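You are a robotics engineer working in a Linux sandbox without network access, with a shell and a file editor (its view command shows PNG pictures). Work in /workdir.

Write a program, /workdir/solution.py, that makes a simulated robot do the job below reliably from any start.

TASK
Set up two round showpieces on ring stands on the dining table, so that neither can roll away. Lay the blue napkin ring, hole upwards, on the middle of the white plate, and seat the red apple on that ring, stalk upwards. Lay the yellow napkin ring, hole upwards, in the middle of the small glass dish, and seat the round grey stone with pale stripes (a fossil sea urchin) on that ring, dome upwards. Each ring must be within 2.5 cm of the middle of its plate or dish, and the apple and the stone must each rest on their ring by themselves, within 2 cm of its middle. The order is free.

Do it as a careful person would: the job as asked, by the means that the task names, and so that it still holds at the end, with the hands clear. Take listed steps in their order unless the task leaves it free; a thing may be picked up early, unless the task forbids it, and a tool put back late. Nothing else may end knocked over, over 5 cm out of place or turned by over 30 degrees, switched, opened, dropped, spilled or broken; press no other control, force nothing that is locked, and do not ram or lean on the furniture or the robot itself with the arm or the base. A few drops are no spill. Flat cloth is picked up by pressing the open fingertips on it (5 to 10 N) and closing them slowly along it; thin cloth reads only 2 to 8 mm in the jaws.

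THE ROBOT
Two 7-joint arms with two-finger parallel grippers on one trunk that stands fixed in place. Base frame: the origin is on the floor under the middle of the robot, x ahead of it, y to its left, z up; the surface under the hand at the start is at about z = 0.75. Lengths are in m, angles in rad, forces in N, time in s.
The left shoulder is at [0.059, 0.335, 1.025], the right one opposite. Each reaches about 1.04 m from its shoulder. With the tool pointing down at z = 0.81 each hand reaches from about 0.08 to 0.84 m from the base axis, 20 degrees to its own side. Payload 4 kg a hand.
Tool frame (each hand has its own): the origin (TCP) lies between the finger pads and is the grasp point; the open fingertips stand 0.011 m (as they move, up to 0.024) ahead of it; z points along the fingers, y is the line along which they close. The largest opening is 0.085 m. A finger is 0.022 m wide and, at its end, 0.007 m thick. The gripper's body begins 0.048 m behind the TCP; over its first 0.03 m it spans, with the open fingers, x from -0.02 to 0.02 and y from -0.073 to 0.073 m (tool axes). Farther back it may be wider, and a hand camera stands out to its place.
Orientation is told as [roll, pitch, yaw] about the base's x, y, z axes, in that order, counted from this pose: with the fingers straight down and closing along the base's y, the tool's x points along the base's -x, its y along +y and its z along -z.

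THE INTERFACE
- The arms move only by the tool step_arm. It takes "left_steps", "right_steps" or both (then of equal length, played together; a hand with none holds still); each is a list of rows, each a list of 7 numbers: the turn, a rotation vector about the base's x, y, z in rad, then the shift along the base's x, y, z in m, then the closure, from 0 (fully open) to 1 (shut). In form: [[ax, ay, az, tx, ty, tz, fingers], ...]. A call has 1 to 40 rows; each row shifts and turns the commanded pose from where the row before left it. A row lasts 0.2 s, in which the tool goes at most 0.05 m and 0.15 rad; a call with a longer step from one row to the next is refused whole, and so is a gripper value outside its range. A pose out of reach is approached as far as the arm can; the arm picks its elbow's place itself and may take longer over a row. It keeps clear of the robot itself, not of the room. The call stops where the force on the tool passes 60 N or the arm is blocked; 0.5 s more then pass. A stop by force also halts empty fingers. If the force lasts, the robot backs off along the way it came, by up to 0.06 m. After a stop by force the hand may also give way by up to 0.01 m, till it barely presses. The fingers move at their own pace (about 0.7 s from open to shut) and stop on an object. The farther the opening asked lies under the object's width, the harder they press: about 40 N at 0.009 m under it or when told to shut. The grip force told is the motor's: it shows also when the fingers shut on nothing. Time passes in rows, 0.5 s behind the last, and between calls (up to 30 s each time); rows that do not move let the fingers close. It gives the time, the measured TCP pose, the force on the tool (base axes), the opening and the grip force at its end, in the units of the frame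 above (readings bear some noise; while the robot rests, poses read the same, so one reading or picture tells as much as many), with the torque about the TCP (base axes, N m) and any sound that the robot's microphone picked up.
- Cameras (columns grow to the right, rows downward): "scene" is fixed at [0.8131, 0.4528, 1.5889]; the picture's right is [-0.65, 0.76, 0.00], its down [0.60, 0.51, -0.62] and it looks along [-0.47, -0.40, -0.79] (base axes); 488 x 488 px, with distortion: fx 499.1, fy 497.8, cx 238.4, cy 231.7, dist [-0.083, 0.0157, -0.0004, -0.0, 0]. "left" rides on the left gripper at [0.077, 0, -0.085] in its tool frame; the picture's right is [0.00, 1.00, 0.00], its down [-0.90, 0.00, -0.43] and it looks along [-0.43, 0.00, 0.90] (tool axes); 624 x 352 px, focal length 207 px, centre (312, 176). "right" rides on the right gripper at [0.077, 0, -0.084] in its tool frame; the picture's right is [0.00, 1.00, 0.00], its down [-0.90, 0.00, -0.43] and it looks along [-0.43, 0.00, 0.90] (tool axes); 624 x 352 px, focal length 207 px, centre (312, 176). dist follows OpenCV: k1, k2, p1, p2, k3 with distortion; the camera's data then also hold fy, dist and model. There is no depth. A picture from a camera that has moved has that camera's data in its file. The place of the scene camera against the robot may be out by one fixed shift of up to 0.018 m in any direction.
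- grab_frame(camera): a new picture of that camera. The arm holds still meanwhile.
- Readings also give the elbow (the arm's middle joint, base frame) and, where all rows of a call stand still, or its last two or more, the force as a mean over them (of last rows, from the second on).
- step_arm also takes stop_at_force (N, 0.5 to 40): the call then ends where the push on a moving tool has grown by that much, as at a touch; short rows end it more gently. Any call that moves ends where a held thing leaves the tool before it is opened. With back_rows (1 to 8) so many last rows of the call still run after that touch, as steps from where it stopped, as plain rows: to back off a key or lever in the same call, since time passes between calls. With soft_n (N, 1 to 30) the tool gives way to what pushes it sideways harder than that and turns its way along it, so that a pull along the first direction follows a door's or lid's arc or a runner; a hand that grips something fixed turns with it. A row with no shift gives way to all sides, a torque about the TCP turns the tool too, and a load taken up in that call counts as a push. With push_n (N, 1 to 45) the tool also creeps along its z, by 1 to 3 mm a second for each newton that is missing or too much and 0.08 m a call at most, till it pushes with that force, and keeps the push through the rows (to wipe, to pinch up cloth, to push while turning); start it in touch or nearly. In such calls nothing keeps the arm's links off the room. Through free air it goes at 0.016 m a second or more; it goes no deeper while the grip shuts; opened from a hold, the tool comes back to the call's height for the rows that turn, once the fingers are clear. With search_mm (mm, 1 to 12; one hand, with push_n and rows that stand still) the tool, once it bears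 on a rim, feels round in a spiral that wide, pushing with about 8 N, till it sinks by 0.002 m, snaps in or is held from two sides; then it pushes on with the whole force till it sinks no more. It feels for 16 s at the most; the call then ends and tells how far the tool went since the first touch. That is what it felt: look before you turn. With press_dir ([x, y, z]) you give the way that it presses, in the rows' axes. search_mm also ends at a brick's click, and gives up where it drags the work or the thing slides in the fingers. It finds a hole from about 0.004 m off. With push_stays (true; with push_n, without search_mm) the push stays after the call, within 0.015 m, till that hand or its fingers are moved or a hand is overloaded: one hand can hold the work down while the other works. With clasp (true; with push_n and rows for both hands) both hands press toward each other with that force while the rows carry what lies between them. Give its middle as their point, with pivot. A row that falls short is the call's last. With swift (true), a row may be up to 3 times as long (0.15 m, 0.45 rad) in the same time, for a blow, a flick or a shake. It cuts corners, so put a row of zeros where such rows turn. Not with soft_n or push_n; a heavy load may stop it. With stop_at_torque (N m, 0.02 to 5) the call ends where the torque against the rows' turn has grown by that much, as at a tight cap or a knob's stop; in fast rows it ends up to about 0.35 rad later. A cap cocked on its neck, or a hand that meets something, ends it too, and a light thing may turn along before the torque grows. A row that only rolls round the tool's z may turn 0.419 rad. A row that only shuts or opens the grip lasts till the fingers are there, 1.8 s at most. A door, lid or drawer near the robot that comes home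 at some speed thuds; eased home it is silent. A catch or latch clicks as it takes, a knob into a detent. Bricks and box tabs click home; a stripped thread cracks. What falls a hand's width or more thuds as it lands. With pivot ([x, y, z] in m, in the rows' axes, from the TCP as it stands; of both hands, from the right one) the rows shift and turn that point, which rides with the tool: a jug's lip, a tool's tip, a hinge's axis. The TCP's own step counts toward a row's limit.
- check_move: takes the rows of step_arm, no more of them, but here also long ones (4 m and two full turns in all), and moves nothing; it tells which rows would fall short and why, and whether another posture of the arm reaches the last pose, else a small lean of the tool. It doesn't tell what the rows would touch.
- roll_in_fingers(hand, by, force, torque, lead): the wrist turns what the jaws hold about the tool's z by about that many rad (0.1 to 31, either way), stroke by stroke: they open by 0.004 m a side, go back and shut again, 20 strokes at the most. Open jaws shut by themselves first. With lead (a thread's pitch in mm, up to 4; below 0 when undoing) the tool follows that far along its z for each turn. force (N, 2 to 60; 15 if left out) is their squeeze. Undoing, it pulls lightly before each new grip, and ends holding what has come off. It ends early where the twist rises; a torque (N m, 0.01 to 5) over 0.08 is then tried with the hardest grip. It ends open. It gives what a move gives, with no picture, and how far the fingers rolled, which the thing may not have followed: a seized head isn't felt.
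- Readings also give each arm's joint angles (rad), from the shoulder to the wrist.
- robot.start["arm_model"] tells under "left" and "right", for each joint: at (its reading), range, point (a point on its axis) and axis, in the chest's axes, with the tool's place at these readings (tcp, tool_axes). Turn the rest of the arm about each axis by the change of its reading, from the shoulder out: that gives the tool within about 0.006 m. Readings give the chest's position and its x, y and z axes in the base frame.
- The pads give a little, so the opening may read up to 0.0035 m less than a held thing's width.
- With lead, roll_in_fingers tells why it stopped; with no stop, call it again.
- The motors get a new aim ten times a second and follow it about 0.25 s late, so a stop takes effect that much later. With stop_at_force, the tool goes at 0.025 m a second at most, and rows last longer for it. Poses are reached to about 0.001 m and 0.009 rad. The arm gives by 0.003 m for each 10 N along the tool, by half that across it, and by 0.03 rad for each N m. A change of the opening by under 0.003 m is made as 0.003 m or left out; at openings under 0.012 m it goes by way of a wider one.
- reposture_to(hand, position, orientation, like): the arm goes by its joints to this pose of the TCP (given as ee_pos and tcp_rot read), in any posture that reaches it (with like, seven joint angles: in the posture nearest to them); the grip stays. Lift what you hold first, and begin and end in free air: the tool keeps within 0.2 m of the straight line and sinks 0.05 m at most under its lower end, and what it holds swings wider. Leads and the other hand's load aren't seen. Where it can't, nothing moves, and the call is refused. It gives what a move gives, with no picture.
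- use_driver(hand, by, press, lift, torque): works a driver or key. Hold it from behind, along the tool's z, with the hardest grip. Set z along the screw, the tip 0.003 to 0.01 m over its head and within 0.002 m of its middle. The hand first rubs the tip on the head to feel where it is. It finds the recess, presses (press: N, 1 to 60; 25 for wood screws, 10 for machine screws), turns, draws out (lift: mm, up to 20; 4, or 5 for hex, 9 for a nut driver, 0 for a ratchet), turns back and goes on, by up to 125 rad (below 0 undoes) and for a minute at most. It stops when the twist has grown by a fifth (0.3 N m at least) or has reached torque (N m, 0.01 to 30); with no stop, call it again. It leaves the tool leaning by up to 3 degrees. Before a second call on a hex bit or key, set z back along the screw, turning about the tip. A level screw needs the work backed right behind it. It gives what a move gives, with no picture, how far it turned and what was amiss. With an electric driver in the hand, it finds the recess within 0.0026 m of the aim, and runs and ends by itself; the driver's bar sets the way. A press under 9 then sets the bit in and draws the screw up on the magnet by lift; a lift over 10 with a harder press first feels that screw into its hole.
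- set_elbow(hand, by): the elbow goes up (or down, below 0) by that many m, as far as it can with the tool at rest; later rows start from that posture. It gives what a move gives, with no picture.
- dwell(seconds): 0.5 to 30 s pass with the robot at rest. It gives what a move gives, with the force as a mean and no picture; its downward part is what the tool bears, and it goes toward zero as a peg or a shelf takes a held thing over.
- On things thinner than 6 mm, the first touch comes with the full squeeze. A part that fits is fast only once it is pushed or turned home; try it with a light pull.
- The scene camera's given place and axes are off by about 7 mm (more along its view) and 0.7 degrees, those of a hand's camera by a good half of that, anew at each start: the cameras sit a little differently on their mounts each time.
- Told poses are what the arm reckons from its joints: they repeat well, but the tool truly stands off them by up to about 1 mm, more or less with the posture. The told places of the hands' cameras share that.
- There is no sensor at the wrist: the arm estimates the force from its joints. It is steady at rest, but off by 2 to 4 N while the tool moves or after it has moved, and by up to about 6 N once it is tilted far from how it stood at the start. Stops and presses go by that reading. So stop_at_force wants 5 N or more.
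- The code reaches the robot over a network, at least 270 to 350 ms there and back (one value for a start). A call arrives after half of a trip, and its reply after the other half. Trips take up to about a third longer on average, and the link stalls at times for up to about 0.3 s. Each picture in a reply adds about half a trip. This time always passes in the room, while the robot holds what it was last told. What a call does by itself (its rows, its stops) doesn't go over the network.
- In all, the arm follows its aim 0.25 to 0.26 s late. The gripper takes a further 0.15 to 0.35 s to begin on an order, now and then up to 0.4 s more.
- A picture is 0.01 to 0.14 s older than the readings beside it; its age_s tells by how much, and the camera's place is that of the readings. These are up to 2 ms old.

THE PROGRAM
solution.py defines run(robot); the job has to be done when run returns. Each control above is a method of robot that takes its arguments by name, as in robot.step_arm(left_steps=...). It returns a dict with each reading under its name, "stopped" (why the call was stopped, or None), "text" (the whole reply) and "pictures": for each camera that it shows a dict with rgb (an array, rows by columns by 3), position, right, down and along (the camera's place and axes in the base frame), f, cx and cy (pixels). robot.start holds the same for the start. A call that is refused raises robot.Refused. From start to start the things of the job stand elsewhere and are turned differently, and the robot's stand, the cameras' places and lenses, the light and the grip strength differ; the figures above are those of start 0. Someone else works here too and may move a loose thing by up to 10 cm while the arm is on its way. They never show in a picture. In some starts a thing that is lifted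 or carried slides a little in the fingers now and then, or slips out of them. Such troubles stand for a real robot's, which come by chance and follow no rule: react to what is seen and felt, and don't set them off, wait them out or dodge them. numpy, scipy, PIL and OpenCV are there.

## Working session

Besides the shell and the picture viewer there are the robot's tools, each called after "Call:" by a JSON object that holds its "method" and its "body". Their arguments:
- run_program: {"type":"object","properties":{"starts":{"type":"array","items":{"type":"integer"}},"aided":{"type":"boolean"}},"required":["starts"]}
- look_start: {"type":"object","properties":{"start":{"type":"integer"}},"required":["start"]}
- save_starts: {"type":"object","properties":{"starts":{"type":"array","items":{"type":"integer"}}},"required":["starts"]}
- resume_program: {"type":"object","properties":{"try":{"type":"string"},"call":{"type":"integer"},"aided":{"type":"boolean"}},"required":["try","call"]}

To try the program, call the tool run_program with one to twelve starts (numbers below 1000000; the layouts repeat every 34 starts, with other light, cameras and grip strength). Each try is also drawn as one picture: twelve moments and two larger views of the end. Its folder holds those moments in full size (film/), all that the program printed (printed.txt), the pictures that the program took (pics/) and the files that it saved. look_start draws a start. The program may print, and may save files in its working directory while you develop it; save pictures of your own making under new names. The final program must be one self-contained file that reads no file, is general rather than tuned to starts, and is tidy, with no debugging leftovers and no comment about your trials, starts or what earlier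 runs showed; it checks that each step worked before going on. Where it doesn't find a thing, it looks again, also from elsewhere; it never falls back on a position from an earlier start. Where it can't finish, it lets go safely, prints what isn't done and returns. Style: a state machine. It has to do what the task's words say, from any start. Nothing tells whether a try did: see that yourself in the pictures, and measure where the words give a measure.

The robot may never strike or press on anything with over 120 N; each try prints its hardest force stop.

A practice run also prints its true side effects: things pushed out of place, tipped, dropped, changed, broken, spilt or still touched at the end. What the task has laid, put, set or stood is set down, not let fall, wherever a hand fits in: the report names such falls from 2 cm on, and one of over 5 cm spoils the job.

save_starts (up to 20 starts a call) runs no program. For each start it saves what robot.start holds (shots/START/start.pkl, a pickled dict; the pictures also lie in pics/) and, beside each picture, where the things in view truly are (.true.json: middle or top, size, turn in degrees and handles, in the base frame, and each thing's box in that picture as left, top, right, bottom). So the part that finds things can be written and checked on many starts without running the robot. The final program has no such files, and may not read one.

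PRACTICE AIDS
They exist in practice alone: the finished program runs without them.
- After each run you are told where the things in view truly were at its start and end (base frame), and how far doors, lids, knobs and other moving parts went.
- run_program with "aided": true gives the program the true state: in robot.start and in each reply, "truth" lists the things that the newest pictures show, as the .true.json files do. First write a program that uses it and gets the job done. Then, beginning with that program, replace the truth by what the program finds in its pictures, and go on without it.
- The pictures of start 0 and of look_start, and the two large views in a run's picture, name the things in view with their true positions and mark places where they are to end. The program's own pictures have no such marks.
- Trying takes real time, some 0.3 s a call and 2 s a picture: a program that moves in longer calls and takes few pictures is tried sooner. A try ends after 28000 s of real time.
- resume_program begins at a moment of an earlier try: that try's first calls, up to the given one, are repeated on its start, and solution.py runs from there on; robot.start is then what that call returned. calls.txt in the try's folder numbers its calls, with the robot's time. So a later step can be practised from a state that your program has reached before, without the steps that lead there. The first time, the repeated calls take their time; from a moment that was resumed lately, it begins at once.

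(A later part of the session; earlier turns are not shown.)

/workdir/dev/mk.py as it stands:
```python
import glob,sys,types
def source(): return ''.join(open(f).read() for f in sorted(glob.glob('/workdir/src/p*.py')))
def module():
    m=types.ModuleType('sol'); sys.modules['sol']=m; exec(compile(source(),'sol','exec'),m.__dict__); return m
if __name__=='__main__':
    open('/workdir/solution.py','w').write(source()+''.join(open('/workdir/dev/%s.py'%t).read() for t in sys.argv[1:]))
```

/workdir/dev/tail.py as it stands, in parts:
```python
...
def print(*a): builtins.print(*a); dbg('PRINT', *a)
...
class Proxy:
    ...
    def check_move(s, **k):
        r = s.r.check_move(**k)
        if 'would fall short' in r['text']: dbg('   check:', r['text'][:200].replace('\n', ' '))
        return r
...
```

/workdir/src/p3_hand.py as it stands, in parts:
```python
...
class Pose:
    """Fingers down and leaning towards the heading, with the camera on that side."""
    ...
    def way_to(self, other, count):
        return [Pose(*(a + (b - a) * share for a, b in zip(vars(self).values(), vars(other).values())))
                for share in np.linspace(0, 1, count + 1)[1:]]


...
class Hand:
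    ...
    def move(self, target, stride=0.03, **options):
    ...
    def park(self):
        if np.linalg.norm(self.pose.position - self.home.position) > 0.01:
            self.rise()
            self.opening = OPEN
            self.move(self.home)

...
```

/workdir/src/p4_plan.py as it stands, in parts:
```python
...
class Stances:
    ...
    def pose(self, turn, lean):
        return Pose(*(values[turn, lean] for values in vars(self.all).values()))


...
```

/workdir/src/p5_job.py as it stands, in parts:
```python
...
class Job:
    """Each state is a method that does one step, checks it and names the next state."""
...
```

```bash
cd /workdir && head -c 3000 runs/008_start0/calls.txt; echo; grep "check:" runs/008_start0/out.txt | wc -l; cat dev/t_plan.py dev/data.py; grep -n "check_move" dev/aided.py dev/drops.py
```

```text
1 6.1 s step_arm
2 6.4 s grab_frame
3 13.2 s step_arm
4 13.5 s grab_frame
5 14.1 s grab_frame
6 14.7 s grab_frame
7 15.2 s grab_frame
8 18.1 s check_move
9 18.4 s check_move
10 18.7 s check_move
11 19.1 s check_move
12 19.4 s check_move
13 19.8 s check_move
14 20.2 s check_move
15 20.5 s check_move
16 20.9 s check_move
17 21.2 s check_move
18 21.5 s check_move
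19 21.8 s check_move
20 22.3 s check_move
21 26.9 s step_arm
22 28.0 s step_arm
23 29.1 s step_arm
24 29.4 s grab_frame
25 30.3 s check_move
26 30.6 s check_move
27 31.1 s check_move
28 31.4 s check_move
29 31.8 s check_move
30 32.2 s check_move
31 32.6 s check_move
32 32.9 s check_move
33 33.2 s check_move
34 33.5 s check_move
35 33.9 s check_move
36 34.3 s check_move
37 34.6 s check_move
38 35.0 s check_move
39 36.1 s step_arm
40 37.1 s step_arm
41 37.5 s grab_frame
42 39.7 s step_arm
43 40.9 s step_arm
44 41.2 s grab_frame
45 43.7 s step_arm
46 44.0 s grab_frame
47 45.9 s step_arm
48 46.2 s grab_frame
49 48.4 s step_arm
50 52.5 s step_arm
51 53.5 s step_arm
52 53.9 s grab_frame
53 55.6 s step_arm
54 55.9 s grab_frame
55 58.5 s step_arm
56 62.8 s step_arm
57 63.1 s grab_frame
58 64.9 s step_arm
59 66.1 s step_arm
60 68.0 s step_arm
61 68.3 s grab_frame
62 69.1 s check_move
63 71.8 s step_arm
64 72.2 s grab_frame
65 74.0 s step_arm
66 74.4 s grab_frame
67 77.7 s step_arm
68 78.1 s grab_frame
69 79.9 s step_arm
70 80.2 s grab_frame
71 81.8 s step_arm
72 85.3 s step_arm
73 85.6 s grab_frame
74 87.2 s step_arm
75 87.6 s grab_frame
76 88.8 s step_arm
77 92.7 s step_arm
78 93.0 s grab_frame
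79 94.7 s step_arm
80 96.0 s step_arm
81 97.4 s step_arm
82 97.9 s grab_frame
83 98.6 s check_move
84 102.0 s step_arm
85 102.4 s grab_frame
86 104.6 s step_arm
87 105.0 s grab_frame
88 107.4 s step_arm
89 107.8 s grab_frame
90 109.6 s step_arm
91 110.1 s grab_frame
92 111.7 s step_arm
93 114.6 s step_arm
94 114.9 s grab_frame
95 116.6 s step_arm
96 116.9 s grab_frame
97 118.3 s step_arm
98 122.3 s step_arm
99 122.8 s grab_frame
100 124.5 s step_arm
101 125.8 s step_arm
102 127.7 s step_arm
103 128.0 s grab_frame
104 128.8 s check_move
105 131.0 s step_arm
106 131.3 s grab_frame
107 133.6 s step_arm
108 133.9 s grab_frame
109 136.7 s step_arm
110 137.0 s grab_frame
111 138.8 s step_arm
112 139.2 s grab_frame
113 140.8 s step_arm
114 143.7 s step_arm
115 144.1 s grab_frame
116 145.8 s step_arm
117 146.2 s grab_frame
118 147.4 s step_arm
119 151.4 s step_arm
120 151.8 s grab_frame
121 153.6 s step_arm
122 154.8 s step_arm
123 156.4 s step_arm
124 156.8 s grab_frame
125 159.4 s step_arm
126 159.8 s grab_frame
127 160.3 s grab_frame
128 160.8 s grab_frame

25
from data import *
import time,types
for name,L in logs(sys.argv[1]):
    M=mounts(name,L); W=S.World()
    V=[view(e,M) for e in L if e['tag']=='survey']
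    W.observe(V,S.SHAPES); W.map_spots([v for v in V if v.exact])
    st=dict(L[0]['reading']); st['pictures']={e['cam']:e['pic'] for e in L[:3]}
    rob=types.SimpleNamespace(start=st,check_move=lambda **k:{'text':''})
    H=[S.Hand(rob,'left'),S.Hand(rob,'right')]
    for h in H: h.pose=h.home
    out=[]; t0=time.time()
    for n,b in list(S.GOALS.items())+[('stone',None)]:
        e=S.plan(W,H,n,b)
        out.append('%s %s %s %s'%(n[:3],e.hand.name[0],np.degrees([e.pick.heading,e.pick.lean]).round().astype(int),np.degrees([e.place.heading,e.place.lean]).round().astype(int)) if e else n+' NONE')
        if e: W.things[n]=S.standing_at(W,n,e.spot)
    print(name,len(W.spots),'%.1fs'%(time.time()-t0),' | '.join(out))
import sys,os; sys.path.insert(0,'/workdir/dev')
from lib import *; import mk
S=mk.module()
np.set_printoptions(suppress=True,linewidth=200,precision=4)
NAME={'blue':'blue ring','yellow':'yellow ring','white':'white ring'}
def mounts(name,L):
    f='/workdir/runs/%s/mount.pkl'%name
    if os.path.exists(f): return pickle.load(open(f,'rb'))
    M={}
    for h in('left','right'):
        es=[e for e in L if e['tag'] in('start','survey') and e['cam']==h]
        t,R=tool(es[0]); p=es[0]['pic']; o=R.T@(p['position']-t); A=R.T@S.View.told_axes(p)
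        M[h]=(o+S.camera_shift([S.View(e['pic'],o,A) for e in es]),A)
    pickle.dump(M,open(f,'wb')); return M
def view(e,M):
    if e['cam']=='scene': return S.View(e['pic'])
    t,R=tool(e); o,A=M[e['cam']]; v=S.View(e['pic'],t+R@o,R@A)
    v.clear=v.without([t+p@R.T for p in S.finger_parts(e['reading'][e['cam']+'_gripper_width'])])
    return v
def shots(pat='00[34]_start*',keep=lambda e:True):
    for name,L in logs(pat):
        M=mounts(name,L)
        for e in L:
            if keep(e): yield name,e,view(e,M),{NAME.get(k,k):c for k,c in true_things(e).items()}
```

```bash
cd /workdir && cat > dev/x1.py <<'E'

def run(robot):
    j = Job(robot)
    for h in j.hands: h.park()
    for h in j.hands:
        print(h.name, h.pose)
        for hd in (-30, 0, 12):
            for n in (1, 4, 12):
                p = Pose(np.array([0.45, 0.25 * h.side, 0.895]), np.radians(hd), np.radians(10))
                rows = h.rows(h.pose.way_to(p, n))
                print(h.name, hd, n, np.round(rows[0], 3), robot.check_move(**{h.name + '_steps': rows})['text'][:330])
    h = j.hands[1]
    h.move(Pose(np.array([0.45, -0.25, 0.895]), np.radians(12), np.radians(10)))
    print(robot.dwell(seconds=0.5)['text'])
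E
python3 dev/mk.py x1
```

```text
(no output)
```

Call:
{"method": "run_program", "body": {"starts": [0]}}

```text
start 0: the program crashed; ended at 27 s after 22 calls; force stops 0; side effects: none; picture: runs/009_start0/film.png
truly, at the start (base frame, m): napkin ring middle [0.45, -0.25, 0.763], turned 90.0 degrees; table plate top [0.455, 0.04, 0.755], turned 90.0 degrees; apple middle [0.64, 0.18, 0.787], turned 90.0 degrees; napkin ring middle [0.539, 0.381, 0.763], turned -102.0 degrees; table dish top [0.64, 0.18, 0.754], turned 90.0 degrees; fossil sea urchin middle [0.67, 0.03, 0.763], turned 90.0 degrees; chequered mug middle [0.556, -0.127, 0.8], turned -70.0 degrees; glass dish middle [0.64, 0.18, 0.766], turned 90.0 degrees; dinner plate middle [0.455, 0.04, 0.761], turned 90.0 degrees; napkin ring middle [0.6, -0.3, 0.763], turned 90.0 degrees
truly, at the end (base frame, m): napkin ring middle [0.45, -0.25, 0.763], turned 90.0 degrees; table plate top [0.455, 0.04, 0.755], turned 90.0 degrees; apple middle [0.64, 0.18, 0.787], turned 90.0 degrees; napkin ring middle [0.539, 0.381, 0.763], turned -102.0 degrees; fossil sea urchin middle [0.67, 0.03, 0.763], turned 90.0 degrees; napkin ring middle [0.6, -0.3, 0.763], turned 90.0 degrees; chequered mug middle [0.556, -0.127, 0.8], turned -70.0 degrees; glass dish middle [0.64, 0.18, 0.766], turned 90.0 degrees; dinner plate middle [0.455, 0.04, 0.761], turned 90.0 degrees
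its end (1 is at the shoulder); short by 0.01 m and 0.506 rad; another posture of the arm reaches the last pose)
right 0 1 [-0.004  0.261  0.    -0.099  0.032 -0.105  0.   ] every row is in reach
right 0 4 [ 0.048  0.054 -1.57  -0.025  0.008 -0.026  0.   ] right hand would fall short: row 3, 4 (row 3: joint 6, 7 at its end (1 is at the shoulder); short by 0.014 m and 0.681 rad; another posture of the arm reaches the last pose)
right 0 12 [ 0.002  0.022 -0.524 -0.008  0.003 -0.009  0.   ] right hand would fall short: row 8, 9, 10, 11, 12 (row 8: joint 6, 7 at its end (1 is at the shoulder); short by 0.003 m and 0.14 rad; another posture of the arm reaches the last pose)
right 12 1 [-0.031  0.26   0.209 -0.099  0.032 -0.105  0.   ] every row is in reach
right 12 4 [ 0.047  0.055 -1.518 -0.025  0.008 -0.026  0.   ] right hand would fall short: row 3, 4 (row 3: joint 6, 7 at its end (1 is at the shoulder); short by 0.012 m and 0.524 rad; another posture of the arm reaches the last pose)
right 12 12 [ 0.002  0.022 -0.506 -0.008  0.003 -0.009  0.   ] right hand would fall short: row 9, 10, 11, 12 (row 9: joint 6, 7 at its end (1 is at the shoulder); short by 0.012 m and 0.506 rad; another posture of the arm reaches the last pose)
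Traceback (most recent call last):
  File "solution.py", line 1102, in run
    h.move(Pose(np.array([0.45, -0.25, 0.895]), np.radians(12), np.radians(10)))
    ~~~~~~^^^^^^^^^^^^^^^^^^^^^^^^^^^^^^^^^^^^^^^^^^^^^^^^^^^^^^^^^^^^^^^^^^^^^^
  File "solution.py", line 664, in move
    stopped = self.reach(target, stride, **options)
  File "solution.py", line 660, in reach
    return any(self.step(way[first:first + 40], **options) for first in range(0, count, 40))
  File "solution.py", line 660, in <genexpr>
    return any(self.step(way[first:first + 40], **options) for first in range(0, count, 40))
               ~~~~~~~~~^^^^^^^^^^^^^^^^^^^^^^^^^^^^^^^^^^
  File "solution.py", line 648, in step
    reply = self.robot.step_arm(**{f"{self.name}_steps": self.rows(poses)}, **options)
Refused: row 1 steps farther than a row can; nothing moved
```

```bash
cd /workdir && grep -v "check:" runs/008_start12/out.txt | cut -c1-230 | head -120
```

```text
SURVEY
     6.2 l n27 [0.5499 0.2805 1.0007] err [-0.1  0.5  0.7] F [-0.3, -0.8, -0.3] w 0.0852 0.0 
    13.1 r n27 [ 0.5515 -0.2782  0.9991] err [ 1.5  1.8 -0.9] F [0.3, 0.5, 0.2] w 0.0852 0.2 
  #7 obs 2.2s plate:[ 0.608 -0.057  0.761] s0.74 t0 e[3 3 0]/0 | dish:[0.786 0.083 0.766] s0.63 t0 e[-4  3  0]/0 | mug:[ 0.703 -0.208  0.8  ] s0.73 t0 | apple:[0.788 0.081 0.786] s0.84 t0 e[-2  1 -1]/0 | stone:[ 0.823 -0.07   0.76
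CHOOSE
  plan apple -> [0.66 0.14 0.75] left pick [-19.  15.] place [-18.  15.]
APPROACH
    39.2 l n11 [0.7871 0.0812 0.8948] err [-0.  -0.4 -0.2] F [-2.0, 0.3, -1.5] w 0.0852 0.1 
  #8 obs 0.0s plate:[ 0.604 -0.06   0.761] s0.81 t0 e[-1  0  0]/0 | dish:[0.789 0.081 0.766] s0.78 t0 e[-1  1  0]/0 | apple:[0.79  0.081 0.786] s0.82 t0 e[ 0  1 -1]/0 | stone:[ 0.819 -0.07   0.764] s0.73 t0 e[-1  0  0]/0
    41.1 l n3 [0.7891 0.0806 0.8474] err [ 0.1 -0.3 -0.1] F [0.3, 0.6, -1.1] w 0.0852 0.1 
  #9 obs 0.0s apple:[0.79  0.08  0.786] s0.82 t0 e[ 0  0 -1]/0
    44.6 l n11 [0.7895 0.081  0.7934] err [-0.1  0.6  0.4] F [-0.8, 0.3, 0.3] w 0.0852 0.0 
  #10 obs 0.0s apple:[0.791 0.08  0.786] s0.80 t0 e[ 1  0 -1]/0
GRASP
    46.5 l n1 [0.7892 0.0808 0.7944] err [-0.3 -0.2  1. ] F [-1.0, 0.3, -0.1] w 0.0708 40.5 
  #11 in hand [-1.7 -0.5  9.1] apple:[0.79  0.081 0.785] s0.78 t0 e[ 0  0 -2]/0
CARRY
    48.5 l n3 [0.7886 0.0811 0.8344] err [-0.6  0.3 -1.4] F [0.1, 0.8, -2.9] w 0.0708 40.5 
    51.1 l n8 [0.6596 0.1394 0.837 ] err [ 0.5 -0.3  1.2] F [0.1, 0.4, -2.9] w 0.0708 41.5 
  #12 in hand [-1.4 -1.1  9.2] apple:[0.661 0.14  0.828] s0.76 t1 e[ 0  1 -1]/1
  #12 obs 0.0s 
SET_DOWN
    52.6 l n1 [0.6586 0.1386 0.8368] err [-0.  -0.6 -0.2] F [0.0, 0.2, -2.5] w 0.0708 41.3 
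  #13 in hand [-0.1 -0.1  8.2] apple:[0.661 0.138 0.829] s0.76 t0 e[ 1 -1  0]/0
    54.4 l n3 [0.6573 0.1413 0.8003] err [-0.7  0.8 -0.2] F [0.0, 0.3, -2.4] w 0.0708 40.6 
    57.9 l n20 [0.6586 0.1408 0.7904] err [0.6 0.3 9.9] F [0.0, 0.6, 1.0] w 0.0708 40.4 stopped in row 13 (left hand): the force on the tool changed by as much as was asked; the commanded pose now l
  #14 in hand [-0.1 -0.1  8.2] apple:[0.661 0.14  0.783] s0.76 t0 e[ 2 -1  0]/0
RELEASE
    59.8 l n1 [0.6586 0.1408 0.7904] err [0. 0. 0.] F [-0.1, 0.4, 0.8] w 0.0852 0.1 
    61.0 l n2 [0.6586 0.141  0.8109] err [0.  0.2 0.5] F [0.7, 1.7, -2.8] w 0.0852 0.1 
    62.8 l n5 [0.6578 0.141  0.894 ] err [-0.8  0.  -1. ] F [0.3, 0.0, -2.0] w 0.0852 0.1 
  #15 obs 0.0s plate:[ 0.604 -0.058  0.761] s0.79 t0 e[-1  2  0]/0 | dish:[0.788 0.082 0.766] s0.85 t0 e[-2  2  0]/0 | apple:[0.66  0.143 0.782] s0.80 t0 e[ 1  2 -1]/0
CHOOSE
  plan yellow ring -> dish left pick [-3. 15.] place [-19.  15.]
APPROACH
    82.7 l n6 [0.6075 0.3075 0.8959] err [ 0.2 -0.   0.9] F [0.3, -0.7, -0.8] w 0.0632 0.1 
  #16 obs 0.1s yellow:[0.612 0.306 0.763] s0.84 t0 e[-1  0  0]/0
    85.1 l n5 [0.6084 0.3065 0.8108] err [ 0.2  0.  -0.6] F [-0.4, 0.9, 1.7] w 0.0632 0.2 
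  #17 obs 0.1s yellow:[0.613 0.306 0.763] s0.87 t0 e[0 0 0]/0
    87.8 l n7 [0.6082 0.3064 0.7776] err [-0.5  0.1 -0.3] F [-0.1, 0.0, 0.6] w 0.0632 0.1 
  #18 obs 0.1s yellow:[0.613 0.306 0.763] s0.86 t0 e[0 0 0]/0
GRASP
    89.8 l n1 [0.6085 0.3065 0.7781] err [0.3 0.1 0.5] F [0.7, 0.1, 0.0] w 0.0456 41.6 
  #19 in hand [ 0.9  0.  14.5] yellow:[0.613 0.306 0.764] s0.85 t0 e[0 0 1]/0
CARRY
    91.8 l n4 [0.6078 0.307  0.8529] err [-0.7  0.5 -0.9] F [0.4, 0.4, -2.7] w 0.0332 0.0 stopped in row 4 (left hand): the held thing left the tool; the commanded pose is now the measured one
PRINT CARRY: nothing is left between the fingers
RECOVER
    93.3 l n1 [0.6081 0.3071 0.853 ] err [0.3 0.1 0.1] F [0.3, 0.5, -2.1] w 0.0632 0.0 
    94.5 l n2 [0.6082 0.3074 0.8733] err [0.1 0.3 0.3] F [0.8, -0.1, -2.3] w 0.0632 0.1 
    95.7 l n2 [0.607  0.3074 0.8946] err [-1.2  0.  -0.4] F [-0.6, -0.1, -1.4] w 0.0632 0.0 
  #20 obs 0.1s yellow:[0.606 0.293 0.763] s0.84 t0 e[-2  1  0]/0
CHOOSE
  plan yellow ring -> dish left pick [-4. 15.] place [-19.  15.]
APPROACH
   114.7 l n1 [0.6028 0.2924 0.8954] err [ 0.8 -0.6  0.4] F [-0.4, 0.9, -1.8] w 0.0632 0.1 
  #21 obs 0.1s yellow:[0.607 0.293 0.763] s0.86 t0 e[-1  1  0]/0
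   117.1 l n5 [0.6032 0.2935 0.8106] err [ 0.5  0.4 -0.8] F [0.8, 0.7, 0.1] w 0.0632 0.0 
  #22 obs 0.1s yellow:[0.608 0.292 0.763] s0.87 t0 e[0 0 0]/0
   119.8 l n7 [0.6034 0.2927 0.778 ] err [-0.2  0.1  0.1] F [-0.8, -0.2, 0.3] w 0.0632 0.0 
  #23 obs 0.1s yellow:[0.608 0.292 0.763] s0.86 t0 e[0 0 0]/0
GRASP
   121.8 l n1 [0.6035 0.2928 0.7784] err [0.1 0.1 0.4] F [-1.0, -0.1, 0.2] w 0.0428 35.9 
  #24 in hand [ 1.3 -0.2 14.9] yellow:[0.609 0.293 0.764] s0.84 t0 e[1 1 1]/0
CARRY
   123.8 l n4 [0.6037 0.2927 0.8542] err [ 0.2 -0.1  0.2] F [0.2, -0.1, -1.7] w 0.0428 36.2 
   127.1 l n12 [0.7417 0.0974 0.8536] err [-0.4 -0.3 -0.4] F [0.2, -0.1, -0.7] w 0.0428 36.1 
  #25 in hand [ 0.9 -0.1 14.8] yellow:[0.746 0.096 0.84 ] s0.84 t1 e[0 0 2]/1
  #25 obs 0.0s plate:[ 0.605 -0.06   0.761] s0.78 t0 e[0 0 0]/0 | dish:[0.79  0.08  0.766] s0.83 t0 e[0 0 0]/0 | stone:[ 0.819 -0.07   0.764] s0.73 t0 e[-1  0  0]/0
SET_DOWN
   129.0 l n3 [0.7847 0.0828 0.8537] err [-0.4  0.9  0.1] F [-0.1, 0.5, -0.4] w 0.0428 35.7 
  #26 in hand [ 1.3 -0.2 14.9] yellow:[0.79  0.081 0.84 ] s0.83 t0 e[1 0 2]/0
   131.3 l n5 [0.785  0.0816 0.791 ] err [ 0.4 -0.3 -0.1] F [0.3, 1.5, -0.5] w 0.0428 36.3 
   134.9 l n20 [0.7853 0.0814 0.7823] err [ 0.7 -0.5 11.2] F [-0.1, 0.6, 0.2] w 0.0428 35.5 stopped in row 14 (left hand): the force on the tool changed by as much as was asked; the commanded pose now l
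  #27 in hand [-0.8  0.2 17.2] yellow:[0.789 0.08  0.766] s0.83 t0 e[ 0  0 -1]/0
RELEASE
   136.9 l n1 [0.7853 0.0814 0.7823] err [0. 0. 0.] F [0.2, 0.6, -0.5] w 0.0628 0.2 
   138.1 l n2 [0.7847 0.0814 0.8032] err [-0.6  0.   0.9] F [-0.4, 1.5, -2.8] w 0.0628 0.0 
   139.9 l n5 [0.7843 0.0813 0.8943] err [-0.4 -0.1 -0.7] F [1.0, -0.3, -1.7] w 0.0628 0.1 
  #28 obs 0.1s stone:[ 0.819 -0.069  0.764] s0.74 t0 e[-1  1  0]/0 | yellow:[0.788 0.081 0.767] s0.84 t0 e[-1  1  0]/0
CHOOSE
  plan stone -> yellow ring left pick [-28.  35.] place [-19.  35.]
APPROACH
   159.8 l n6 [ 0.815  -0.0668  0.8945] err [ 0.8  0.  -0.5] F [0.5, 1.1, -1.6] w 0.0588 0.1 
  #29 obs 0.2s mug:[ 0.697 -0.213  0.8  ] s0.53 t0 | stone:[ 0.819 -0.069  0.764] s0.79 t0 e[-1  1  0]/0 | white:[ 0.749 -0.399  0.763] s0.77 t0 e[-1  1  0]/0
   162.1 l n4 [ 0.8141 -0.0661  0.8149] err [-0.1  0.2  0.3] F [0.3, 2.0, 0.6] w 0.0588 0.1 
  #30 obs 0.1s stone:[ 0.82  -0.069  0.764] s0.78 t0 e[0 1 0]/0
   165.0 l n8 [ 0.8148 -0.0669  0.7766] err [-0.1 -0.4  0.1] F [1.7, 0.3, -0.6] w 0.0588 0.1 
  #31 obs 0.1s stone:[ 0.82  -0.07   0.764] s0.78 t0 e[0 0 0]/0
GRASP
   167.0 l n1 [ 0.8147 -0.0668  0.7768] err [-0.1  0.1  0.2] F [1.5, 0.5, -0.5] w 0.0416 41.6 
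  #32 in hand [-3.1 -0.3 14.1] stone:[ 0.82  -0.069  0.764] s0.69 t0 e[ 0  1 -1]/0
CARRY
   169.1 l n3 [ 0.8148 -0.0659  0.8261] err [ 0.1  0.9 -0.7] F [-0.8, 0.2, -1.3] w 0.0288 0.1 stopped in row 3 (left hand): the held thing left the tool; the commanded pose is now the measured one
PRINT CARRY: nothing is left between the fingers
RECOVER
   170.5 l n1 [ 0.8149 -0.0659  0.8264] err [0.1 0.  0.3] F [-0.6, 0.5, -0.9] w 0.0588 0.1 
   171.7 l n2 [ 0.8147 -0.0659  0.8458] err [-0.2  0.  -0.6] F [-0.4, 1.2, -2.2] w 0.0588 0.1 
   173.1 l n3 [ 0.815  -0.0656  0.8947] err [ 0.3  0.3 -0.3] F [1.3, 0.2, -1.6] w 0.0588 0.0 
  #33 obs 0.3s mug:[ 0.696 -0.211  0.8  ] s0.56 t0 | stone:[ 0.812 -0.058  0.764] s0.76 t0 e[-1  1  0]/0 | white:[ 0.749 -0.398  0.763] s0.75 t0 e[-1  2  0]/0
CHOOSE
  plan stone -> yellow ring left pick [-28.  30.] place [-19.  30.]
APPROACH
   192.4 l n1 [ 0.8071 -0.056   0.8952] err [-0.2 -0.4  0.2] F [0.9, 0.8, 0.0] w 0.0588 0.1 
  #34 obs 0.2s mug:[ 0.696 -0.211  0.8  ] s0.60 t0 | stone:[ 0.812 -0.058  0.764] s0.79 t0 e[-1  1  0]/0 | white:[ 0.749 -0.399  0.763] s0.74 t0 e[-1  1  0]/0
   194.8 l n5 [ 0.8076 -0.0557  0.8156] err [ 0.1 -0.1  0.9] F [0.7, 0.2, -1.0] w 0.0588 0.1 
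  #35 obs 0.1s stone:[ 0.813 -0.058  0.764] s0.78 t0 e[0 1 0]/0
   197.8 l n8 [ 0.8083 -0.0555  0.7758] err [-0.1  0.4 -0.9] F [0.2, 1.0, -0.1] w 0.0588 0.0 
  #36 obs 0.1s stone:[ 0.813 -0.059  0.764] s0.77 t0 e[0 0 0]/0
GRASP
   199.9 l n1 [ 0.808  -0.0555  0.7762] err [-0.3  0.   0.4] F [0.0, 1.0, 0.3] w 0.0416 41.9 
  #37 in hand [-1.  -0.2 12.3] stone:[ 0.813 -0.058  0.765] s0.61 t0 e[0 0 1]/0
CARRY
   202.0 l n3 [ 0.8083 -0.0559  0.8253] err [ 0.3 -0.4  0.5] F [-0.1, 1.1, -1.2] w 0.0288 0.2 stopped in row 3 (left hand): the held thing left the tool; the commanded pose is now the measured one
PRINT CARRY: nothing is left between the fingers
RECOVER
   203.5 l n1 [ 0.8084 -0.0558  0.8256] err [0.1 0.1 0.3] F [-0.3, 1.1, -1.7] w 0.0588 0.2 
   204.7 l n2 [ 0.808  -0.0558  0.8453] err [-0.4  0.  -0.3] F [1.5, 0.2, -0.6] w 0.0588 0.0 
   206.2 l n3 [ 0.8083 -0.0561  0.8948] err [ 0.3 -0.3 -0.2] F [1.7, 1.5, -2.0] w 0.0588 0.0 
  #38 obs 0.4s mug:[ 0.697 -0.21   0.8  ] s0.61 t0 | stone:[ 0.818 -0.025  0.764] s0.78 t0 e[0 1 0]/0 | white:[ 0.749 -0.399  0.763] s0.76 t0 e[-1  1  0]/0
```

```bash
cd /workdir && grep -v "check:" runs/008_start12/out.txt | cut -c1-210 | sed -n '121,400p' | grep -v " n[0-9] .* 0\.[0-2] $" | head -110; cat dev/showlog.py dev/lib.py
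```

```text
CHOOSE
  plan stone -> yellow ring left pick [-61.  35.] place [-19.  35.]
APPROACH
  #39 obs 0.2s mug:[ 0.698 -0.21   0.8  ] s0.62 t0 | stone:[ 0.818 -0.024  0.764] s0.80 t0 e[0 2 0]/0
  #40 obs 0.1s stone:[ 0.819 -0.025  0.764] s0.79 t0 e[1 1 0]/0
  #41 obs 0.1s stone:[ 0.819 -0.025  0.764] s0.78 t0 e[1 1 0]/0
GRASP
   233.7 l n1 [ 0.8159 -0.0206  0.7764] err [-0.1  0.1  0.1] F [-0.4, 1.4, -0.7] w 0.0416 41.9 
  #42 in hand [-3.  -0.2 13.6] stone:[ 0.819 -0.025  0.764] s0.72 t0 e[ 0  1 -1]/0
CARRY
   235.7 l n3 [ 0.8153 -0.0211  0.8263] err [-0.6 -0.5 -0.1] F [-0.8, 1.8, -1.7] w 0.0288 0.0 stopped in row 3 (left hand): the held thing left the tool; the commanded pose is now the measured one
PRINT CARRY: nothing is left between the fingers
RECOVER
  #43 obs 0.3s mug:[ 0.697 -0.209  0.8  ] s0.63 t0 | stone:[ 0.791 -0.042  0.764] s0.78 t0 e[0 1 0]/0
CHOOSE
  plan stone -> yellow ring left pick [-27.  25.] place [-19.  20.]
APPROACH
  #44 obs 0.2s mug:[ 0.697 -0.211  0.8  ] s0.60 t0 | stone:[ 0.791 -0.042  0.764] s0.80 t0 e[0 1 0]/0 | white:[ 0.749 -0.4    0.763] s0.76 t0 e[-1  0  0]/0
  #45 obs 0.1s stone:[ 0.791 -0.043  0.764] s0.79 t0 e[0 0 0]/0
  #46 obs 0.1s stone:[ 0.791 -0.043  0.764] s0.79 t0 e[0 0 0]/0
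GRASP
   267.4 l n1 [ 0.7866 -0.0412  0.7766] err [ 0.1 -0.3  0.5] F [0.4, 1.5, 0.4] w 0.0416 41.4 
  #47 in hand [-0.1 -0.1 12.8] stone:[ 0.791 -0.044  0.765] s0.75 t0 e[ 0 -1  1]/0
CARRY
   269.2 l n3 [ 0.7863 -0.0406  0.8264] err [-0.3  0.6 -0.4] F [-0.7, 1.0, -1.4] w 0.0416 42.2 
   271.6 l n8 [0.7458 0.0949 0.8272] err [ 0.3 -1.1  0.4] F [-1.3, -0.6, -1.2] w 0.0416 41.6 
  #48 in hand [-2.6 -0.5 14.9] stone:[0.748 0.095 0.812] s0.63 t5 e[-2  0 -2]/5
  #48 obs 0.0s dish:[0.79  0.08  0.766] s0.84 t0 e[0 0 0]/0 | yellow:[0.789 0.08  0.767] s0.84 t0 e[0 0 0]/0
SET_DOWN
   273.5 l n3 [0.7863 0.0809 0.8289] err [ 0.2  0.8 -0.8] F [-0.2, 0.4, -1.3] w 0.0416 41.8 
  #49 in hand [-3.6 -0.6 16. ] stone:[0.788 0.081 0.813] s0.58 t5 e[-2  1 -3]/5
   274.9 l n1 [0.786  0.0796 0.822 ] err [-0.6 -0.2  0.9] F [-0.7, -0.3, -0.1] w 0.0416 41.6 
   279.8 l n21 [0.787  0.0795 0.8081] err [ 0.4 -0.3  7. ] F [-0.8, 1.4, 1.1] w 0.0416 41.6 stopped in row 20 (left hand): the force on the tool changed by as much as was asked; the commanded pose now l
  #50 in hand [-3.6 -0.6 16. ] stone:[0.789 0.079 0.792] s0.59 t5 e[-2  0 -3]/4
RELEASE
  #51 obs 0.4s stone:[0.789 0.079 0.794] s0.68 t0 e[-1  0  0]/0
CHOOSE
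REVIEW
   305.6 l n11 [0.5494 0.2807 1.0008] err [-0.6  0.7  0.8] F [1.5, -0.4, -2.3] w 0.0852 0.1 
  #54 obs 1.3s stone:[0.803 0.066 0.772] s0.65 t0 e[ 13 -13 -21]/0 | blue:[ 0.599 -0.347  0.763] s0.85 t0 e[-1  3  0]/0 | yellow:[0.782 0.087 0.779] s0.74 t60 e[-8  7 12]/0 | white:[ 0.749 -0.4    0.763] s0.74 
CHOOSE
  plan stone -> [0.78 0.22 0.75] left pick [-44.  30.] place [-9. 30.]
APPROACH
   329.9 l n12 [0.8    0.0693 0.8944] err [ 0.9  0.2 -0.6] F [-1.3, 1.0, -1.5] w 0.058 0.1 
  #55 obs 0.5s stone:[0.794 0.076 0.817] s0.66 t0 e[ 4 -3 24]/0
CHOOSE
  plan stone -> [0.78 0.22 0.75] left pick [-8. 20.] place [-9. 20.]
APPROACH
  #56 obs 0.5s stone:[0.795 0.077 0.817] s0.63 t0 e[ 5 -2 24]/0
  #57 obs 0.6s stone:[0.797 0.077 0.817] s0.59 t0 e[ 7 -2 24]/0
  #58 obs 0.5s stone:[0.799 0.077 0.817] s0.41 t0 e[ 9 -2 24]/0
GRASP
PRINT GRASP: the fingers missed the stone
RECOVER
  #59 obs 0.5s stone:[0.796 0.077 0.817] s0.65 t0 e[ 6 -2 24]/0
CHOOSE
  plan stone -> [0.78 0.22 0.75] left pick [ 5. 20.] place [-9. 20.]
APPROACH
  #60 obs 0.4s stone:[0.795 0.079 0.817] s0.64 t0 e[ 5  0 24]/0
  #61 obs 0.5s stone:[0.797 0.079 0.817] s0.57 t0 e[ 7  0 24]/0
  #62 obs 0.6s stone:[0.799 0.078 0.817] s0.41 t0 e[ 9 -1 24]/0
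GRASP
PRINT GRASP: the fingers missed the stone
RECOVER
  #63 obs 0.4s stone:[0.796 0.079 0.817] s0.65 t0 e[ 6  0 24]/0
CHOOSE
  plan stone -> [0.78 0.22 0.75] left pick [-19.  20.] place [-9. 20.]
APPROACH
  #64 obs 0.5s stone:[0.795 0.076 0.817] s0.63 t0 e[ 5 -3 24]/0
  #65 obs 0.7s stone:[0.796 0.076 0.817] s0.58 t0 e[ 6 -3 24]/0
  #66 obs 0.5s stone:[0.798 0.075 0.817] s0.41 t0 e[ 8 -4 24]/0
GRASP
PRINT GRASP: the fingers missed the stone
RECOVER
  #67 obs 0.4s stone:[0.795 0.076 0.817] s0.63 t0 e[ 5 -3 24]/0
CHOOSE
REVIEW
   453.7 l n12 [0.5494 0.2802 0.999 ] err [-0.6  0.2 -1. ] F [0.6, -1.4, -1.0] w 0.0852 0.1 
  #70 obs 2.4s stone:GONE | blue:[ 0.599 -0.347  0.763] s0.86 t0 e[-1  3  0]/0 | yellow:[0.781 0.087 0.779] s0.49 t60 e[-9  7 12]/0 | white:[ 0.749 -0.401  0.763] s0.69 t0 e[-1 -1  0]/0
CHOOSE
SEARCH
  #73 obs 1.9s blue:[ 0.599 -0.347  0.763] s0.86 t0 e[-1  3  0]/0 | yellow:[0.782 0.087 0.779] s0.49 t60 e[-8  7 12]/0 | white:[ 0.749 -0.4    0.763] s0.71 t0 e[-1  0  0]/0
  #75 obs 0.9s 
  #77 obs 1.4s stone:[0.782 0.084 0.817] s0.64 t0 e[-8  5 24]/0
CHOOSE
PRINT Not done: the blue ring does not stand as it should on the plate.
PRINT Not done: the apple does not stand as it should on the blue ring.
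PRINT Not done: the yellow ring does not stand as it should on the dish.
PRINT Not done: the stone does not stand as it should on the yellow ring.
import sys; sys.path.insert(0,'/workdir/dev')
from lib import *
L=pickle.load(open(sys.argv[1]+'/log.pkl','rb'))
pat=sys.argv[2].split(',')
ims=[]
for e in L:
    if e['cam']!='scene' and any(p in e['tag'] for p in pat):
        im=e['pic']['rgb'][...,::-1].copy(); cv2.putText(im,e['tag'],(5,20),0,0.6,(0,255,0),2); ims.append(cv2.resize(im,None,fx=.75,fy=.75,interpolation=cv2.INTER_AREA))
cv2.imwrite('/workdir/dev/m1.png',grid(ims,4))
import json,pickle,cv2,numpy as np
from scipy.spatial.transform import Rotation as Rot
R0=np.diag([-1.,1,-1])
def start(s): return pickle.load(open(f'/workdir/shots/{s}/start.pkl','rb'))
def proj(p,P):
    P=np.atleast_2d(P)-p['position']
    x,y,z=P@p['right'],P@p['down'],P@p['along']
    x,y=x/z,y/z
    if 'dist' in p:
        k=p['dist']; r=x*x+y*y; g=1+k[0]*r+k[1]*r*r+k[4]*r**3
        x,y=x*g+2*k[2]*x*y+k[3]*(r+2*x*x),y*g+k[2]*(r+2*y*y)+2*k[3]*x*y
    return np.c_[p['cx']+p['f']*x,p['cy']+p.get('fy',p['f'])*y]
def grid(ims,nc):
    ims=list(ims)
    while len(ims)%nc: ims.append(np.zeros_like(ims[0]))
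    return np.vstack([np.hstack(ims[i:i+nc]) for i in range(0,len(ims),nc)])
import glob
def logs(pat='00[34]_start*'):
    for d in sorted(glob.glob('/workdir/runs/'+pat)):
        try: yield d.split('/')[-1],pickle.load(open(d+'/log.pkl','rb'))
        except FileNotFoundError: pass
def true_things(e):
    out={}
    for t in e['truth']:
        if 'centre' not in t: continue
        k={'apple':'apple','fossil sea urchin':'stone','glass dish':'dish','dinner plate':'plate','chequered mug':'mug'}.get(t['name']); c=np.array(t['centre'])
        if t['name']=='napkin ring':
            k='white'
            for kk in('blue','yellow'):
                if np.linalg.norm(c-e['w'][kk])<0.002: k=kk
        if k=='mug':
            a=np.radians(t['yaw']); c=c-0.0195*np.array([np.cos(a),np.sin(a),0])
        if k: out[k]=c
    return out
def tool(e):
    r=e['reading']; h=e['cam']
    return np.array(r[h+'_ee_pos']),Rot.from_euler('xyz',r[h+'_tcp_rot']).as_matrix()@R0
def crop(p,c,half,n=200):
    u=proj(p,c)[0]; sc=p['f']/((c-p['position'])@p['along']); k=n/(2*half*sc)
    M=np.array([[k,0,n/2-k*u[0]],[0,k,n/2-k*u[1]]])
    return cv2.warpAffine(p['rgb'][...,::-1],M,(n,n),flags=cv2.INTER_CUBIC),M
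def mounted(L):
    """replace told hand camera poses by TCP reading x start mount"""
    M={}
    for e in L:
        if e['cam']=='scene': continue
        t,R=tool(e); p=e['pic']
        if e['cam'] not in M: M[e['cam']]=(R.T@(p['position']-t),R.T@np.column_stack([p['right'],p['down'],p['along']]))
        o,A=M[e['cam']]; p['position']=t+R@o; p['right'],p['down'],p['along']=(R@A).T
    return L
```

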